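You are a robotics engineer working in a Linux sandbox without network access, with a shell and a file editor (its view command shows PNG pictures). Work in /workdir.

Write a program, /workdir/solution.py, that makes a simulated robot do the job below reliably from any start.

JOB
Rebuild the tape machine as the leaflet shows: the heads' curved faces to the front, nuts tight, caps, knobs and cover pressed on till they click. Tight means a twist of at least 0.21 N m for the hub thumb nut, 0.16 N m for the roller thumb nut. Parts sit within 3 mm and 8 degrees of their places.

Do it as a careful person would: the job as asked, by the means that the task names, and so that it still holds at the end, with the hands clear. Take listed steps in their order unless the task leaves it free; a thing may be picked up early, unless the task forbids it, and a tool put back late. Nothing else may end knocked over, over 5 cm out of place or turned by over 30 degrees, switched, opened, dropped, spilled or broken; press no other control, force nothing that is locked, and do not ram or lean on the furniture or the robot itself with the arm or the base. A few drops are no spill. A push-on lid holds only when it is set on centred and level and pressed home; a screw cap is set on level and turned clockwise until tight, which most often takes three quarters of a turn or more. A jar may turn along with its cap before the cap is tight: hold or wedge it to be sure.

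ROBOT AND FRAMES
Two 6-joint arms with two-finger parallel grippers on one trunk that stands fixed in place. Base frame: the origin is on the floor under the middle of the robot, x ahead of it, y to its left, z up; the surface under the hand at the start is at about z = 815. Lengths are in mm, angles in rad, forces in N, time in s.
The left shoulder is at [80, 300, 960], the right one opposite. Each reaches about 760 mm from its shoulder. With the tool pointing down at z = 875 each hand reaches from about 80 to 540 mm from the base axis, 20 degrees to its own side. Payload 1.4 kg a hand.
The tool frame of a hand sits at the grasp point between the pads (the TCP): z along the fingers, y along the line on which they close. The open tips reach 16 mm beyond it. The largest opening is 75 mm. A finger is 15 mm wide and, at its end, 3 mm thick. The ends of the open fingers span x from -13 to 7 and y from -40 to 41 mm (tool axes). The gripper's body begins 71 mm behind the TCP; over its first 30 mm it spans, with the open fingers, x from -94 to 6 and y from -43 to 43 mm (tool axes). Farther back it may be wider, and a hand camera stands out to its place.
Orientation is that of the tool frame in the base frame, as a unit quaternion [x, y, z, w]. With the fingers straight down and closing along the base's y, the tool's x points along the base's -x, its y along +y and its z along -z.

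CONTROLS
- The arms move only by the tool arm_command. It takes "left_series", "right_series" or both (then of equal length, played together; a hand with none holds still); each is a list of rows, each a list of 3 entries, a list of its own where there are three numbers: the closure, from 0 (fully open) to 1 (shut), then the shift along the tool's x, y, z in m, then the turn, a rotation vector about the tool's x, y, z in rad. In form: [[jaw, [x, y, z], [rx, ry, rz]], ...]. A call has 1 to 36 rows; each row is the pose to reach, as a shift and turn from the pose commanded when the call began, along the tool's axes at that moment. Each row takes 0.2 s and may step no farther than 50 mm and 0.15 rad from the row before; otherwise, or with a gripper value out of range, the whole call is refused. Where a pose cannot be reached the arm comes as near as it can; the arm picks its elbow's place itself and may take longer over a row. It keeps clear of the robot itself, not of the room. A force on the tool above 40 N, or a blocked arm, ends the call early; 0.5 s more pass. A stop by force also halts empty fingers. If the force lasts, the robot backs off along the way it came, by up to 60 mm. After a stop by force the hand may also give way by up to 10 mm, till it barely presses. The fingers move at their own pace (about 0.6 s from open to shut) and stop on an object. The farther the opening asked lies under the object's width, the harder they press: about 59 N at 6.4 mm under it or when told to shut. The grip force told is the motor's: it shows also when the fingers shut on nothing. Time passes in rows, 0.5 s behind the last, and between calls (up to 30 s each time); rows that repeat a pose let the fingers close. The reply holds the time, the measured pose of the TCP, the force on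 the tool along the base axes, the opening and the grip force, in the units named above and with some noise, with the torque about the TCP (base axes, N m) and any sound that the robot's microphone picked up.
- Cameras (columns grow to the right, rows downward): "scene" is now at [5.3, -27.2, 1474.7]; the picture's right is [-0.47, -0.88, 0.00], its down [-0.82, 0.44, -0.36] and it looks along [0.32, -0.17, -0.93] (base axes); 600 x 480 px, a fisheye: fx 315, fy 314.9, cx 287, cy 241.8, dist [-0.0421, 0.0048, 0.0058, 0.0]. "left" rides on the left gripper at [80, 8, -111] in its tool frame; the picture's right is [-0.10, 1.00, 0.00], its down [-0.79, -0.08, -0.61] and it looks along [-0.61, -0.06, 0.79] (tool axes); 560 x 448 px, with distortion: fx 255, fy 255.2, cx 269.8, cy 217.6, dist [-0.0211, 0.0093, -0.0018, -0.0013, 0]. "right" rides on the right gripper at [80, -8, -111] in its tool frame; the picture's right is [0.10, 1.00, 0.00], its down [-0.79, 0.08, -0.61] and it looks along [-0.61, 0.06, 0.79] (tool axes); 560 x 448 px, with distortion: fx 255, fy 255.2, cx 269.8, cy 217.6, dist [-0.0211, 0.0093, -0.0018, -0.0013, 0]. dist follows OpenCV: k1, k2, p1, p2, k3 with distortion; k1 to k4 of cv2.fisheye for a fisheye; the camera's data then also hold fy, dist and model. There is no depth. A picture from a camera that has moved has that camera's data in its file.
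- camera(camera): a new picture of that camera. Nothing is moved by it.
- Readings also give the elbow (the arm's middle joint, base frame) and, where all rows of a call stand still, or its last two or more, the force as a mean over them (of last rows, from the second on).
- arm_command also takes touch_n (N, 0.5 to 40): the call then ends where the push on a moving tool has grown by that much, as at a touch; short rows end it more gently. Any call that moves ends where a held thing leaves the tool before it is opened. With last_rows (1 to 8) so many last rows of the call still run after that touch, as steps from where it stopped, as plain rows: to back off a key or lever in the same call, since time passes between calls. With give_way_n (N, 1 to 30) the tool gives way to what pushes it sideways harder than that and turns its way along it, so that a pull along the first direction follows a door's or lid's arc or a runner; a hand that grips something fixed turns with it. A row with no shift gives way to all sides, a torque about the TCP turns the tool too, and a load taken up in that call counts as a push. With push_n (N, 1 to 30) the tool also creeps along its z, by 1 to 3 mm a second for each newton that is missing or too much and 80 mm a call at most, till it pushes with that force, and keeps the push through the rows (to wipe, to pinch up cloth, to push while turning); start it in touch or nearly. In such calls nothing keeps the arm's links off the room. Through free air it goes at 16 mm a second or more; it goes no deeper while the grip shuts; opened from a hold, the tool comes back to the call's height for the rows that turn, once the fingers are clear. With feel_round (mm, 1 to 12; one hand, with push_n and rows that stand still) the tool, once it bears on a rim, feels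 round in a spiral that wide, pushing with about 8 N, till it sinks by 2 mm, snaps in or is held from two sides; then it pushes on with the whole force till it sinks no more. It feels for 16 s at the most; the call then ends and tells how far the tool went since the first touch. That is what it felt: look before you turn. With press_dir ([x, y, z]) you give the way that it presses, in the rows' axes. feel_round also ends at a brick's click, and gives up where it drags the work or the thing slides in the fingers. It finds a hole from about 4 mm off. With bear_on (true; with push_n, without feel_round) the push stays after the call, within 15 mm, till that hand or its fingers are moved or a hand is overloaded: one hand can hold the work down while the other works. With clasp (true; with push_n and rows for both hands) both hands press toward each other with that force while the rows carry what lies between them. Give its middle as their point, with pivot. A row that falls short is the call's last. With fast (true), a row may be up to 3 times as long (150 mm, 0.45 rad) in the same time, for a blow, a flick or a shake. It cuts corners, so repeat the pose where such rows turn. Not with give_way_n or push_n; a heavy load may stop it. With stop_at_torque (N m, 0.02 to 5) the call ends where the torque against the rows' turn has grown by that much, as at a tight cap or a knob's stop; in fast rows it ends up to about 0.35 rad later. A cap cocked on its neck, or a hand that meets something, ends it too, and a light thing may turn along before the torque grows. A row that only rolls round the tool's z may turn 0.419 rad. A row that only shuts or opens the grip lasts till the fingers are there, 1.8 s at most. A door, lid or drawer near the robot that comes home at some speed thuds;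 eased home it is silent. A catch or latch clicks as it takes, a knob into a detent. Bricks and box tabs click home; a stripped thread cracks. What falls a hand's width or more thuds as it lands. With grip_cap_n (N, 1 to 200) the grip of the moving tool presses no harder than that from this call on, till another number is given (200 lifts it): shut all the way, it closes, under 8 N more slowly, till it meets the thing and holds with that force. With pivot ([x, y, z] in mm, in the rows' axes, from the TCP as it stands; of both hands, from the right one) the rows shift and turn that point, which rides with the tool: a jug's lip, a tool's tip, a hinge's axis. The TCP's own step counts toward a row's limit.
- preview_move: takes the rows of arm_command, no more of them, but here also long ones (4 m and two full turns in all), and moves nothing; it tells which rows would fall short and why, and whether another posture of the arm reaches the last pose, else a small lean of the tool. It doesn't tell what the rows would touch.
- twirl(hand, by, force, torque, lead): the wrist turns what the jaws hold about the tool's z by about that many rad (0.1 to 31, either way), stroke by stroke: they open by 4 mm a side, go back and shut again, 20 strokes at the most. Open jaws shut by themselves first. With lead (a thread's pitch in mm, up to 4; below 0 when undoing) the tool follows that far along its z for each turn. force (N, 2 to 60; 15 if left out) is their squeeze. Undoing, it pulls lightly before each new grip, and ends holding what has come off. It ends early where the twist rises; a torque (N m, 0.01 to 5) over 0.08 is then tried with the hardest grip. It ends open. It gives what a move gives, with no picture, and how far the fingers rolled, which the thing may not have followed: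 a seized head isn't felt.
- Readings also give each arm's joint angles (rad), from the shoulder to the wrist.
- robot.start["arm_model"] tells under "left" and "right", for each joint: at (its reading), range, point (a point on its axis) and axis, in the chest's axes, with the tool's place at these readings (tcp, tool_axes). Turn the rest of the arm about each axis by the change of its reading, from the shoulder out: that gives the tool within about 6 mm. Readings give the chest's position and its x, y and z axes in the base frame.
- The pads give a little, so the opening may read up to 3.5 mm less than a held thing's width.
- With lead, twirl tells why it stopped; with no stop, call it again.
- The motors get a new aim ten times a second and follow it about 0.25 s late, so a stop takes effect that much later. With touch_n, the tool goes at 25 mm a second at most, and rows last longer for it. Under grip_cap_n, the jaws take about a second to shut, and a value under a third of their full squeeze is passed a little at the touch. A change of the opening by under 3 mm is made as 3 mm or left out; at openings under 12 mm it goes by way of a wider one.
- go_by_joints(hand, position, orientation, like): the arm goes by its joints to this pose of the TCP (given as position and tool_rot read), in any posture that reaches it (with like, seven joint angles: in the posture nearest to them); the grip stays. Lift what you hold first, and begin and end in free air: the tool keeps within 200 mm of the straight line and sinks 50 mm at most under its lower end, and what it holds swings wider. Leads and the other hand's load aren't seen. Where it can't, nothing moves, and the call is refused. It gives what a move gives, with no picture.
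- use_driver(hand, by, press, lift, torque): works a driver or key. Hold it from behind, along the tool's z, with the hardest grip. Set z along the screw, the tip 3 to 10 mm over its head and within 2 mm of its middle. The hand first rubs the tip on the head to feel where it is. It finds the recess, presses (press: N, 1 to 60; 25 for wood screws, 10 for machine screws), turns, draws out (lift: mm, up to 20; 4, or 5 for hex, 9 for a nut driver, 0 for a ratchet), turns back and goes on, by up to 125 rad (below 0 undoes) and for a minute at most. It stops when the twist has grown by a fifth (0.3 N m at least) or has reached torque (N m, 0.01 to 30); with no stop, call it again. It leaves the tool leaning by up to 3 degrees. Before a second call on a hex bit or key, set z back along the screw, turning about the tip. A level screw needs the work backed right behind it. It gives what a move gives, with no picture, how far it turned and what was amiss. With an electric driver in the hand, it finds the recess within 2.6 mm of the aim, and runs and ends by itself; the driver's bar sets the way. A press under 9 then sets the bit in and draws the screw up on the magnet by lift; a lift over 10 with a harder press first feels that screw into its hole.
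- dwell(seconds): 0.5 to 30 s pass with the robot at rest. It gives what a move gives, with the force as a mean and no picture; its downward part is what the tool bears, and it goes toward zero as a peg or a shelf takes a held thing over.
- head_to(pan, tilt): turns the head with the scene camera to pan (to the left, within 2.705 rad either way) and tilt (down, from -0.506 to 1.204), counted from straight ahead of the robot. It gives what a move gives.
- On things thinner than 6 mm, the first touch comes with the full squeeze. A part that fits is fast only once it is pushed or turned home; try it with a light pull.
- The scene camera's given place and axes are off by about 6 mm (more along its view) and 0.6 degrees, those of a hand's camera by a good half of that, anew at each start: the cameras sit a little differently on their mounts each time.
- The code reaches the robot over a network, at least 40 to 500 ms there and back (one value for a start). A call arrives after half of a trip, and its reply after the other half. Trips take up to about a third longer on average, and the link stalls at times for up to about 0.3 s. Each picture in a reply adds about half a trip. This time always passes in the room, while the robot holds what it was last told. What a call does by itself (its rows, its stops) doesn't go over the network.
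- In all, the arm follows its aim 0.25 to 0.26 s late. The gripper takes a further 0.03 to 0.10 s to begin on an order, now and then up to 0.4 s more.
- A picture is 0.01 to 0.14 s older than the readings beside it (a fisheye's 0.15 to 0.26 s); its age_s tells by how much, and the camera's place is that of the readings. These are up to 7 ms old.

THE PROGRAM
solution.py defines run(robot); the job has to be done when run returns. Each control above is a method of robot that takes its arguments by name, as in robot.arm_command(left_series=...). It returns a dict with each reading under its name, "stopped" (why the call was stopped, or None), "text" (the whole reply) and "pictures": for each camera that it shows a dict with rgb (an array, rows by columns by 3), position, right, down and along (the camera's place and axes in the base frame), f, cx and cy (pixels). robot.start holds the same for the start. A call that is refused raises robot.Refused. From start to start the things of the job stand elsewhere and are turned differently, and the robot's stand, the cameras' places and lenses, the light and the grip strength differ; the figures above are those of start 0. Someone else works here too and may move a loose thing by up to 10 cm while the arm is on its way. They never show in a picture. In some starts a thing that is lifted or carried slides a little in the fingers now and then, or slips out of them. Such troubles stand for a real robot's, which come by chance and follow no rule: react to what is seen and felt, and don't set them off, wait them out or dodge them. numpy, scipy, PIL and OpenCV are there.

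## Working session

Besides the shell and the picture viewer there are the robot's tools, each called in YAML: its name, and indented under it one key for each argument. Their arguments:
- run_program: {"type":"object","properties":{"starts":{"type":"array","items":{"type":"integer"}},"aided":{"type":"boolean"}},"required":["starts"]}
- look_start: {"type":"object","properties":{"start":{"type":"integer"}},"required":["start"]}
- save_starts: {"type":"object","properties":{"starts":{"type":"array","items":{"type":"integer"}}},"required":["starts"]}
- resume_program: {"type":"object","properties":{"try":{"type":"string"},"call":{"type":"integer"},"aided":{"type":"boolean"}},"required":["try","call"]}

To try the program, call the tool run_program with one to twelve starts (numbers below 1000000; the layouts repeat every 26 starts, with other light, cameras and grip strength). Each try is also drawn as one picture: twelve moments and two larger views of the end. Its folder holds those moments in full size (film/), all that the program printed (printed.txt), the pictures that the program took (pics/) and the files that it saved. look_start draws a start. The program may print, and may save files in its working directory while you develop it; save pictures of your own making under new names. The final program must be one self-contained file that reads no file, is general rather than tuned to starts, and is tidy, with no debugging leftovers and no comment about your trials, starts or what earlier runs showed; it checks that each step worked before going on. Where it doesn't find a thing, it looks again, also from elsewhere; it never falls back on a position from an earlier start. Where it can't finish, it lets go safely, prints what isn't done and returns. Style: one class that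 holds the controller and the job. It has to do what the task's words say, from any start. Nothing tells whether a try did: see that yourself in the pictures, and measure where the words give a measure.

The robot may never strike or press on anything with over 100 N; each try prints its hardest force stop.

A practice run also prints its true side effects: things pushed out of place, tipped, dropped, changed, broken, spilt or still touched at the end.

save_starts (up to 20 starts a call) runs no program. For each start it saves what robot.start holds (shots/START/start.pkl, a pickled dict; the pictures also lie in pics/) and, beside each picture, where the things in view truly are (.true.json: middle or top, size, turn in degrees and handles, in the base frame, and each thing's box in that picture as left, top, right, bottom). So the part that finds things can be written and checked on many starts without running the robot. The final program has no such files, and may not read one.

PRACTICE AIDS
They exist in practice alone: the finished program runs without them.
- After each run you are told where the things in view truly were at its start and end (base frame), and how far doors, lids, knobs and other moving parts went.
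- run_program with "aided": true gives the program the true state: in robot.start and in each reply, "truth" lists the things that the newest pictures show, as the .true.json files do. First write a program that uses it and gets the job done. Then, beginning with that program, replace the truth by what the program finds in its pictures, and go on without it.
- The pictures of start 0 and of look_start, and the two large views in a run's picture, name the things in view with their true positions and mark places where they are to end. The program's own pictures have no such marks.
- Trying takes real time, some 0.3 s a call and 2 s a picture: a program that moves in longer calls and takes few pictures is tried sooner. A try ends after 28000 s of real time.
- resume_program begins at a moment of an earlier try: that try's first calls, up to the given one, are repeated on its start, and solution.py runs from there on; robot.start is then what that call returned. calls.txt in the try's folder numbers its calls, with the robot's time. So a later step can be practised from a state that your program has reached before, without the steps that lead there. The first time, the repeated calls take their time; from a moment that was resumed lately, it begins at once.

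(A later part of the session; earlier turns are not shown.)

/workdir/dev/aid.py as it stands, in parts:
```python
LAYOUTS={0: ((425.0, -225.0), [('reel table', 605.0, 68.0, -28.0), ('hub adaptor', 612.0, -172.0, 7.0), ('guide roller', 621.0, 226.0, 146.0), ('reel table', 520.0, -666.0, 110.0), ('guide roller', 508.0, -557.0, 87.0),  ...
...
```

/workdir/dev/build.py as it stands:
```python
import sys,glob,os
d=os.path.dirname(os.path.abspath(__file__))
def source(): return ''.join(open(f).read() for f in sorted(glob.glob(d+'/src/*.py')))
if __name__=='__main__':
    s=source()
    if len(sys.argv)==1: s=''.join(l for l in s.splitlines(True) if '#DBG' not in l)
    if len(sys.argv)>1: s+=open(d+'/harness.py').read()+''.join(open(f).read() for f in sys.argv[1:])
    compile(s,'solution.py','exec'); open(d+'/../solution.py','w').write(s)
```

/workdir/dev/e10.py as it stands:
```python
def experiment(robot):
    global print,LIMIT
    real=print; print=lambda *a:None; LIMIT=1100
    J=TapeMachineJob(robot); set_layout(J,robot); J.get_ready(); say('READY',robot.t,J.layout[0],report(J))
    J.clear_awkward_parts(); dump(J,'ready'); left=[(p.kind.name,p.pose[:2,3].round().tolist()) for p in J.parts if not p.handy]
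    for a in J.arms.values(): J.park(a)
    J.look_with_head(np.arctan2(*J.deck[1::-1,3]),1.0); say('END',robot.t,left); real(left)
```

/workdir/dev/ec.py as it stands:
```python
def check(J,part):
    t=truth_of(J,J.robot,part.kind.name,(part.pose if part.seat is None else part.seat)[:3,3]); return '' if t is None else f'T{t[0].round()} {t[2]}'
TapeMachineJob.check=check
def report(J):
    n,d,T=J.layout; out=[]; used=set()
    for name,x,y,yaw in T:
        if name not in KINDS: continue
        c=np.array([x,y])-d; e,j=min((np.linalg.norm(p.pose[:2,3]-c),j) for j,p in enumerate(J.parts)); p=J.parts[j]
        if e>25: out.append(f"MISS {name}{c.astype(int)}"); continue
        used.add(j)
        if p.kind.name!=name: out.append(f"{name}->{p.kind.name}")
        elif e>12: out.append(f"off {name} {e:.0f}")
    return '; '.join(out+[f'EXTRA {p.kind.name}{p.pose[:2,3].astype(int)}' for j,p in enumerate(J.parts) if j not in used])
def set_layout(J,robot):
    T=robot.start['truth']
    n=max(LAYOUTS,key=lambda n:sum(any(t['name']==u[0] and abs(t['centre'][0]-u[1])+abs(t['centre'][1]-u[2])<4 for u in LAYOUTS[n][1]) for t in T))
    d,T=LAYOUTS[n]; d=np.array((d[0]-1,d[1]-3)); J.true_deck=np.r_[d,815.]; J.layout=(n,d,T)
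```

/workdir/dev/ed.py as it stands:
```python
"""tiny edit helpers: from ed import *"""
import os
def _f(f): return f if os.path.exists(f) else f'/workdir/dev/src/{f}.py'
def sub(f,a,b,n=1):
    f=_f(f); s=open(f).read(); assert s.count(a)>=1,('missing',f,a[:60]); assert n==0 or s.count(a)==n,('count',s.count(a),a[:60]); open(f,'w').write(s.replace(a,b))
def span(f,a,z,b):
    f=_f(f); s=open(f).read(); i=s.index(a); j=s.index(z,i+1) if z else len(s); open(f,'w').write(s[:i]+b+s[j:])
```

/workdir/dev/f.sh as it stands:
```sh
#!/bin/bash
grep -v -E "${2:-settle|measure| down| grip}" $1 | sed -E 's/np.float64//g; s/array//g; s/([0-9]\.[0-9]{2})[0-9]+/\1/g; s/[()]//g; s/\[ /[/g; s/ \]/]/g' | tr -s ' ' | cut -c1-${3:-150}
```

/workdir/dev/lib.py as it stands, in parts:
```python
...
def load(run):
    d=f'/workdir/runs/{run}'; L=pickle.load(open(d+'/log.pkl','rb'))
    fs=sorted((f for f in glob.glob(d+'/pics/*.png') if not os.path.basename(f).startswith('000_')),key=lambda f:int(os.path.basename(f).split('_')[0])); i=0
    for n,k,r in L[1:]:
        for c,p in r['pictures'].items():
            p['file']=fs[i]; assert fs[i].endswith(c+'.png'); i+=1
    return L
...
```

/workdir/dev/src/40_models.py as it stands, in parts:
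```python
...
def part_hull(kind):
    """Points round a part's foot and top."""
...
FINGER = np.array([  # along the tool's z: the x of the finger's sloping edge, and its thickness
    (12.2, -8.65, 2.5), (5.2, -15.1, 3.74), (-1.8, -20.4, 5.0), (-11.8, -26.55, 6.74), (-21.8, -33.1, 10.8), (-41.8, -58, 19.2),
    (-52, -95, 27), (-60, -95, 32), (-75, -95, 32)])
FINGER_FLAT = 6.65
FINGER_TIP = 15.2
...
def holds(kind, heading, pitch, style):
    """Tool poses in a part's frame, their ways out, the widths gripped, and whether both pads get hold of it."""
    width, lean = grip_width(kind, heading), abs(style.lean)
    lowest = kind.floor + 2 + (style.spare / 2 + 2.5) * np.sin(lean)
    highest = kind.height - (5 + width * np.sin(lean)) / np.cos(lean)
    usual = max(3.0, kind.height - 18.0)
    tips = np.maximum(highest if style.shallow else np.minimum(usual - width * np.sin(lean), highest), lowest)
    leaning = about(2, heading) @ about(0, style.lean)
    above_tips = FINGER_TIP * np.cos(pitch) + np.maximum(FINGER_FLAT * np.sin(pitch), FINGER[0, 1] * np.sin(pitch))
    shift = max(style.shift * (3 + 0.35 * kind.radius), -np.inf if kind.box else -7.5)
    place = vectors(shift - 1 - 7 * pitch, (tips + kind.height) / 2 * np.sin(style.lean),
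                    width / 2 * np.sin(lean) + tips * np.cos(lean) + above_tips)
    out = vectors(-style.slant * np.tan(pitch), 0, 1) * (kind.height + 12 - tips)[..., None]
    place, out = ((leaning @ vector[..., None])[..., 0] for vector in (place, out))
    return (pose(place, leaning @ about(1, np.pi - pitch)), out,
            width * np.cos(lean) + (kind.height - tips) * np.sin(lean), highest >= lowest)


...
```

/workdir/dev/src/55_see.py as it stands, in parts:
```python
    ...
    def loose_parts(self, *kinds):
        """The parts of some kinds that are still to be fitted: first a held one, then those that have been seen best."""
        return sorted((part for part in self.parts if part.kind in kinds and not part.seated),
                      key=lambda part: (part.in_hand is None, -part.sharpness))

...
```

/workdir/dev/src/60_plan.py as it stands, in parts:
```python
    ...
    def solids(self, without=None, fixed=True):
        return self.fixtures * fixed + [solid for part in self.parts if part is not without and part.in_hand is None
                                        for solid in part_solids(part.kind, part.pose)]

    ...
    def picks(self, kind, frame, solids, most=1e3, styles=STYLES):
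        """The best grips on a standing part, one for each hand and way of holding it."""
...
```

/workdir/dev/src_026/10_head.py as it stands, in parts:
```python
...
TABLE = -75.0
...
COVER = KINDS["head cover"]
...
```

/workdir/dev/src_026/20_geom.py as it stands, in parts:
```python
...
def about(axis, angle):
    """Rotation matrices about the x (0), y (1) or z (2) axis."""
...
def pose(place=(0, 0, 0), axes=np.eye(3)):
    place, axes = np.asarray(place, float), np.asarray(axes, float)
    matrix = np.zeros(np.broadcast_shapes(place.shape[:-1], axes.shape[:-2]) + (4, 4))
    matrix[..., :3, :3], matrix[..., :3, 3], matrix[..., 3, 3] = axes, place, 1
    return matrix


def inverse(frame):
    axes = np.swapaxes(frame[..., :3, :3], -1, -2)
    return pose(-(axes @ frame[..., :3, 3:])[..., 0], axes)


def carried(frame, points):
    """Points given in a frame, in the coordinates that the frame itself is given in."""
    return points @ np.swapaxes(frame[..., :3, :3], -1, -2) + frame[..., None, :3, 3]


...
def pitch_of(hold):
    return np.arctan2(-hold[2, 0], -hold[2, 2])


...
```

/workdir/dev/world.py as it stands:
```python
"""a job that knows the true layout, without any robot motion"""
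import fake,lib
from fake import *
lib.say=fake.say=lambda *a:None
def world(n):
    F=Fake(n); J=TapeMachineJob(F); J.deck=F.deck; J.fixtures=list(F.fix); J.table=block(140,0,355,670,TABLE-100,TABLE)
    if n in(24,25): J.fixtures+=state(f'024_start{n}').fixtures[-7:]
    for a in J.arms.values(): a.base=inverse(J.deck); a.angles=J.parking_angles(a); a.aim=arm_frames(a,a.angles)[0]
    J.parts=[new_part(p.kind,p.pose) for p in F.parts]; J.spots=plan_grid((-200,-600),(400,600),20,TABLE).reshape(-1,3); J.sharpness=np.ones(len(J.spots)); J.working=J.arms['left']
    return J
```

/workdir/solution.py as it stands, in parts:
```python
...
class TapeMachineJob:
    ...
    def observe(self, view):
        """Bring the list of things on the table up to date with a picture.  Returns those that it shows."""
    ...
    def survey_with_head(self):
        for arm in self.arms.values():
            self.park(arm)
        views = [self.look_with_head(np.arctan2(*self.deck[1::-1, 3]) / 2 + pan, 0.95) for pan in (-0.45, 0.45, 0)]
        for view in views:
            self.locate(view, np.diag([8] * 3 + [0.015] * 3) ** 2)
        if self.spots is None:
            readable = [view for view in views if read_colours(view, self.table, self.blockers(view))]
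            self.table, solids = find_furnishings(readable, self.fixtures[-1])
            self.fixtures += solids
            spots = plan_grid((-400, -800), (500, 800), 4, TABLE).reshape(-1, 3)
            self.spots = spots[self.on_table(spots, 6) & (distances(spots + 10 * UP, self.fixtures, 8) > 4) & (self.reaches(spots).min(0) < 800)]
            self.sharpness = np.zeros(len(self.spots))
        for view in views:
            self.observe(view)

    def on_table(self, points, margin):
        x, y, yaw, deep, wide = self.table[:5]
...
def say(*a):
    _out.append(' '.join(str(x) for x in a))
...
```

View /workdir/dev/m.png

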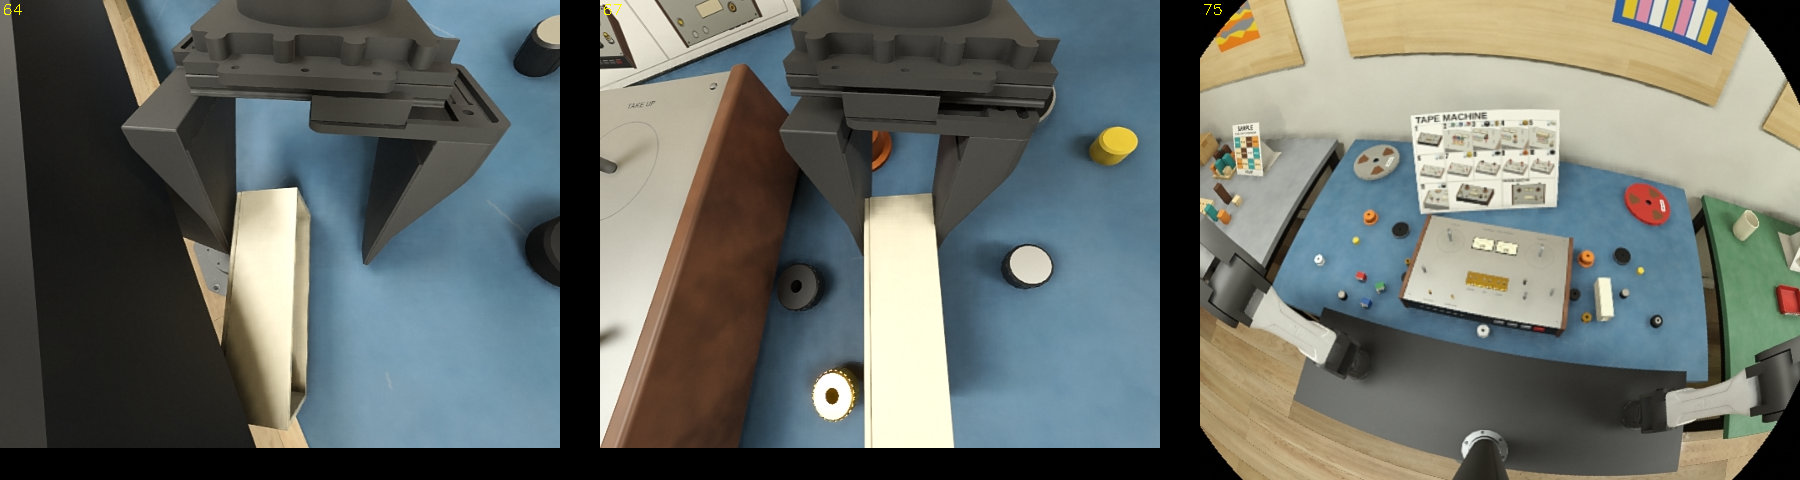

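```bash
cd /workdir/dev; grep -n "def grip_width" -A10 src/40_models.py; grep -n "^FINGER" -A3 src/40_models.py | head -40; for d in ../runs/025_* ../runs/023_*; do [ -f $d/out.txt ] && echo $(basename $d) $(grep -B4 -E "changed" $d/out.txt | grep -E "^==|changed" | cut -c1-60 | tr '\n' '|' | cut -c1-260); done
```

```text
191:def grip_width(kind, heading=0.0):
192-    """How wide a part is between pads that close across a heading in its frame."""
193-    if not kind.box:
194-        return np.full(np.shape(heading), kind.grip)
195-    (deep, wide), cos, sin = kind.box, np.abs(np.cos(heading)) + 1e-9, np.abs(np.sin(heading)) + 1e-9
196-    return 2 * np.minimum(deep * sin + wide * cos, np.minimum((deep + 10 * cos) / sin, (wide + 10 * sin) / cos))
197-
198-
199-def holds(kind, heading, pitch, style):
200-    """Tool poses in a part's frame, their ways out, the widths gripped, and whether both pads get hold of it."""
201-    width, lean = grip_width(kind, heading), abs(style.lean)
148:FINGER = np.array([  # along the tool's z: the x of the finger's sloping edge, and its thickness
149-    (12.2, -8.65, 2.5), (5.2, -15.1, 3.74), (-1.8, -20.4, 5.0), (-11.8, -26.55, 6.74), (-21.8, -33.1, 10.8), (-41.8, -58, 19.2),
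150-    (-52, -95, 27), (-60, -95, 32), (-75, -95, 32)])
151:FINGER_FLAT = 6.65
152:FINGER_TIP = 15.2
153-
154-
155-def finger_edges(opening):
--
185:FINGER_POINTS = finger_points()
186-HAND_BALLS = np.array([(x, y, z, 14) for x in np.linspace(-83, -6, 5) for y in np.linspace(-32, 32, 4) for z in (-76, -94)]
187-                      + [(-44, 0, z, 36) for z in (-125, -160, -195)]
188-                      + [(80, 0, -115, 20), (55, 0, -118, 14), (30, 0, -118, 14)], float)
025_start0
025_start12 == erase head 74.2 28 [-70. 324.] True ('left', np.float64(0| changed erase head [-71. 332.]|== erase head 86.1 31 [-71. 332.] True ('left', np.float64(0| changed erase head [-71. 326.]|
025_start13 == record head 107.0 43 [-68. 324.] True ('left', np.float64| changed record head [-62. 321.]|== record head 112.2 45 [-62. 321.] True ('left', np.float64| changed record head [-67. 324.]|== head cover 471.3 176 [-240. 561.] True ('left', np.float| changed
025_start14 == roller thumb nut 312.9 136 [ -67. -219.] True ('right', n| changed roller thumb nut [ -68. -217.]|
025_start15 == erase head 66.3 28 [-66. 321.] True ('left', np.float64(0| changed erase head [-66. 321.]|== erase head 77.2 31 [-62. 337.] True ('left', np.float64(0| changed erase head [-62. 329.]|== record head 170.1 69 [-126. 283.] True ('left', np.float| changed r
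025_start16 == guide roller 601.0 245 [-178. -280.] True ('right', np.fl| changed guide roller [-178. -280.]|== hub adaptor 771.7 328 [109. 506.] True ('left', np.float6| changed hub adaptor [124. 518.]|
025_start20 == record head 130.9 48 [-78. 218.] False ('left', np.float6| changed record head [-77. 221.]|== record head 151.3 50 [-77. 221.] True ('left', np.float64| changed record head [-82. 217.]|
025_start22 == hub adaptor 740.9 322 [224. 269.] True ('left', np.float6| changed hub adaptor [224. 269.]|
025_start3 == record head 125.8 49 [-144. 127.] False ('left', np.floa| changed record head [-149. 124.]|== playback head 647.6 224 [-105. 229.] True ('left', np.fl| changed playback head [-99. 228.]|== playback head 654.9 227 [-99. 228.] False ('left', np.flo| cha
025_start4 == record head 113.6 44 [-166. 277.] True ('left', np.float| changed record head [-162. 278.]|== record head 120.1 46 [-162. 278.] True ('left', np.float| changed record head [-166. 280.]|
025_start7
025_start8 == erase head 63.5 28 [-55. 313.] True ('left', np.float64(0| changed erase head [-55. 313.]|== guide roller 493.1 197 [179. 233.] True ('left', np.float| changed guide roller [179. 233.]|
023_start0 == erase head 72.9 32 [ 52. 341.] True ('right', np.float64(| changed erase head [ 46. 349.]|== record head 109.5 47 [-22. 333.] True ('right', np.float6| changed record head [-15. 330.]|== record head 115.7 49 [-15. 330.] True ('right', np.float6| changed
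023_start1 == playback head 201.2 79 [ 72. 235.] False ('left', np.floa| changed playback head [ 82. 235.]|== playback head 268.2 94 [-96. 166.] True ('right', np.floa| changed playback head [-99. 169.]|== head cover 589.1 200 [-117. -318.] True ('right', np.floa| cha
023_start11 == record head 213.4 90 [-25. 317.] True ('left', np.float64| changed record head [-32. 312.]|== playback head 275.9 116 [-185. 231.] True ('left', np.fl| changed playback head [-181. 228.]|== playback head 338.6 137 [-101. -10.] True ('left', np.fl| cha
023_start12 == pinch roller 285.3 117 [-161. -181.] True ('left', np.flo| changed pinch roller [-162. -185.]|== head cover 685.5 259 [-140. -229.] True ('right', np.floa| changed head cover [-134. -282.]|== roller cap 991.2 393 [-81. 301.] True ('left', np.float64| cha
023_start13 == record head 95.1 45 [-65. 325.] True ('left', np.float64(| changed record head [-67. 324.]|== pinch roller 209.3 93 [ 2. -339.] True ('right', np.flo| changed pinch roller [ -8. -340.]|== head cover 555.6 222 [-120. -287.] True ('left', np.float| chan
023_start14 == roller cap 645.6 260 [ -9. -251.] True ('right', np.floa| changed roller cap [ -9. -251.]|== reel table 747.9 309 [ -17. -422.] True ('right', np.floa| changed reel table [ -18. -422.]|== reel table 895.7 379 [-113. 385.] True ('left', np.float| chang
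023_start15 == pinch roller 188.9 78 [140. 112.] False ('left', np.float| changed pinch roller [140. 112.]|== head cover 638.9 242 [ -89. -262.] True ('right', np.floa| changed head cover [-101. -288.]|== reel table 1046.5 431 [-162. 318.] True ('left', np.floa| chang
023_start3 == record head 217.8 91 [-144. 128.] False ('left', np.floa| changed record head [-147. 122.]|== record head 231.7 93 [-147. 122.] True ('left', np.float| changed record head [-145. 128.]|== record head 237.1 95 [-145. 128.] True ('right', np.floa| cha
023_start4 == record head 173.5 62 [-166. 277.] True ('left', np.float| changed record head [-166. 277.]|
023_start5 == guide roller 843.9 364 [140. 6.] True ('left', np.float| changed guide roller [140. 6.]|== hub thumb nut 1448.0 598 [138. 34.] True ('left', np.flo| changed hub thumb nut [138. 34.]|
023_start7 == erase head 62.6 28 [-38. 316.] True ('left', np.float64(0| changed erase head [-41. 315.]|== hub adaptor 1019.2 447 [ 191. -193.] True ('right', np.fl| changed hub adaptor [ 196. -190.]|== hub adaptor 1037.4 454 [ 196. -190.] True ('right', np.fl| change
023_start8 == pinch roller 161.3 73 [ -1. -223.] True ('right', np.flo| changed hub thumb nut [ -3. -223.]|== pinch roller 272.5 120 [ 0. -226.] True ('right', np.fl| changed hub thumb nut [ -3. -224.]|
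```

```bash
cd /workdir/dev; cat > t75.py <<'E'
import pickle,glob,numpy as np,sys,os,re
exec(open('aid.py').read().split('\n')[0])
for d in sorted(sum((glob.glob(f'../runs/{r}_start*') for r in sys.argv[1:]),[])):
    if not os.path.exists(d+'/log.pkl'): continue
    n=int(d.split('start')[1])%26; L=pickle.load(open(d+'/log.pkl','rb')); D,T=LAYOUTS[n]; known=[(t[0],np.array(t[1:3])) for t in T]; out=[]; grips=[]
    for i,(m,k,r) in enumerate(L):
        for h in ('left','right'):
            if r.get(h+'_grip_force',0)>5: grips.append(np.array(r[h+'_position'][:2]))
        for t in r.get('truth') or []:
            c=np.array(t['centre']); same=[p for nm,p in known if nm==t['name']]
            if not same or c[2]>762 or c[2]-t['size'][2]/2>742 and not t.get('tilt'): continue
            e=min(np.linalg.norm(p-c[:2]) for p in same)
            if e>12:
                src=min(same,key=lambda p:np.linalg.norm(p-c[:2])); known.append((t['name'],c[:2]))
                if not grips or np.linalg.norm(np.array(grips)-src,axis=1).min()>45 and np.linalg.norm(np.array(grips)-c[:2],axis=1).min()>45: out.append(f"{t['name']}@{i} {(src-D).astype(int)}->{(c[:2]-D).astype(int)} tilt{t.get('tilt')}")
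    print(d[8:],'; '.join(out))
E
python3 t75.py 023 025 026 | awk 'NF>1' | cut -c1-200; cat fk/a.log
```

```text
023_start14 alignment tape spool@446 [ 375 -483]->[375 497] tilt0
023_start15 alignment tape spool@515 [ 375 -483]->[375 497] tilt0
023_start4 record head@62 [-166  275]->[-187  220] tilt0; alignment tape spool@392 [ 375 -483]->[375 497] tilt0
025_start13 guide roller@223 [ 149 -311]->[ 145 -371] tilt0; guide roller@225 [ 145 -371]->[ 144 -398] tilt0
025_start14 alignment tape spool@491 [ 375 -483]->[375 497] tilt0
025_start15 record head@69 [-131  271]->[-177  320] tilt0; record head@70 [-177  320]->[-190  335] tilt0
025_start16 guide roller@245 [-180 -281]->[-171 -338] tilt0
025_start8 erase head@29 [-54 304]->[-142  320] tilt0
026_start10 head cover@28 [-161 -329]->[-177 -426] tilt0
026_start17 head cover@89 [-147 -266]->[-109 -335] tilt0
026_start23 hub adaptor@43 [-140 -438]->[-132 -498] tilt0; hub adaptor@45 [-132 -498]->[-131 -511] tilt0
```

```bash
cd /workdir/dev; python3 - <<'E'
from ed import *
sub('40_models','''    return (pose(place, leaning @ about(1, np.pi - pitch)), out,
            width * np.cos(lean) + (kind.height - tips) * np.sin(lean), highest >= lowest)
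''','''    tools, width = pose(place, leaning @ about(1, np.pi - pitch)), width * np.cos(lean) + (kind.height - tips) * np.sin(lean)
    if kind is COVER:
        x, y, z = np.moveaxis(carried(inverse(tools), part_hull(kind)), -1, 0)
        passed = (z < FINGER_TIP) & (x < FINGER_FLAT + 11) & (x > np.interp(-z, -FINGER[:, 0], FINGER[:, 1]) - 11)
        width = np.maximum(width, 2 * np.abs(y * passed).max(-1))
    return tools, out, width, highest >= lowest
''')
E
cat > t76.py <<'E'
from world import *
J=world(10); c=J.loose_parts(COVER)[0]
for yaw in (0,.13,-.13,.3,-.3):
    c.pose=pose((-177,-422,TABLE),about(2,yaw)); P=J.picks(c.kind,c.pose,J.solids(without=c),25)
    print(yaw,[(k.arm.hand[0],round(k.cost,1),k.shift,round(np.arcsin(abs(k.hold[2,1])),2),round(pitch_of(k.hold),1),round(k.width),k.square) for k in P[:2]])
E
OMP_NUM_THREADS=1 python3 t76.py | sed 's/np.float64//g; s/np.//g'; cat fk/a.log
```

```text
0 []
0.13 [('r', (15.0), 0.5, (0.42), (-0.2), 63, False_), ('r', (15.2), 0.5, (0.42), (-0.1), 63, False_)]
-0.13 [('r', (15.1), 0.5, (0.42), (-0.2), 63, False_), ('r', (15.3), 0.5, (0.42), (-0.1), 63, False_)]
0.3 [('r', (10.8), 1, (0.2), (-0.6), 59, False_), ('r', (11.2), 1, (0.2), (-0.5), 59, False_)]
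-0.3 [('r', (10.8), 1, (0.2), (-0.6), 59, False_), ('r', (11.2), 1, (0.2), (-0.5), 59, False_)]
```

```bash
cd /workdir/dev; sleep 420; cat fk/a.log; for n in 6 9 23; do ./f.sh fk/$n.txt 'settle|measure| down | grip|held|pushed' 150 | head -20; done
```

```text
6 112s sim 148s calls 45 pics 22 bad 19 bumps 1 ['-2@60'] troubles 0 changed 0 search 0 []
== push record head 49.20 28 [-146. 170.] 'right', -1.05, False, [-0.13, 0.99], 105.0, 20, 7.0, [0.02, -0.12, 0.99]
== rake right 49.20 28 [-151. -273. -75.] inf
== aside head cover 49.20 28 [-151. -273.] 'right', 4.8, 5.6, [-60., -440., -75.]
 [bump] -2.1 [-148. -275. -44.] 39.50
== push record head 73.40 39 [-146. 170.] 'right', -1.05, False, [-0.13, 0.99], 105.0, 20, 7.0, [0.02, -0.12, 0.99]
== rake right 73.40 39 [-60. -440. -75.] 0.42
== push record head 84.20 45 [-146. 170.] 'right', -1.05, False, [-0.13, 0.99], 105.0, 32, 7.0, [0.02, -0.12, 0.99]
== angle right 84.20 45 -0.62 -1.04 [-42. 115. 54.] 1.10
 swung [0.24 -0.48 -0.61] [0 0 0] 39.68 
== push record head 102.20 53 [-146. 170.] 'right', -1.04, True, [-0.13, 0.99], 105.0, 42, 5.3, [0.02, -0.12, 0.99]
 lowered [0.12 -0.4 -1.67] [0 0 0]
== angle right 126.00 65 -1.04 -0.62 [ 15. -122. 54.] 1.11
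 swung [0.22 -0.7 0.37] [0 0 0] 39.68 
 search ['guide roller', 'reel table'] 0 1942
== push guide roller 61.40 32 [147. 29.] 'left', -0.62, False, [0.13, 0.99], 60.0, 32, 1.7, [0.05, 0.35, 0.94]
== rake left 61.40 32 [-127. -361. -75.] inf
== aside head cover 61.40 32 [-127. -361.] 'right', 0.4, 8.3, [-100., 30., 0.]
== push guide roller 92.80 45 [147. 29.] 'left', -0.62, False, [0.13, 0.99], 60.0, 32, 1.7, [0.05, 0.35, 0.94]
== rake left 92.80 45 [-100. 30. 0.] 7.46
== push guide roller 115.40 54 [147. 29.] 'left', -0.62, True, [0.13, 0.99], 60.0, 53, 1.7, [0.05, 0.35, 0.94]
 lowered [-0.26 0.67 -2.92] [0 0 0]
== push guide roller 156.99 69 [156. 83.] 'left', -0.62, True, [0.26, 0.97], 135, 86, 2.3, [-0.03, -0.12, 0.99]
 lowered [-0.06 0.97 -2.91] [0 0 0]
 search ['reel table'] 0 2684
 search ['reel table'] 1 389
 search ['reel table'] 2 49
 search ['guide roller'] 3 20
 search ['guide roller'] 4 6
 search ['guide roller'] 5 2
 search ['guide roller'] 6 2
 search ['guide roller'] 7 1
 search ['guide roller'] 8 1
 search ['guide roller'] 9 1grep: fk/23.txt: No such file or directory
```

```bash
cd /workdir/dev; pkill -f fake.py; python3 - <<'E'
from ed import *
sub('75_rake','''        self.observe(view)
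        if not lowered:''','''        self.observe(view)
        say('  now',part in self.parts,part.kind.name,part.pose[:2,3].round(),self.check(part)) #DBG
        if not lowered:''')
E
python3 build.py aid.py ec.py e10.py && python3 -c "import ast;ast.parse(open('/workdir/solution.py').read())" && echo ok
```

```text
ok
```

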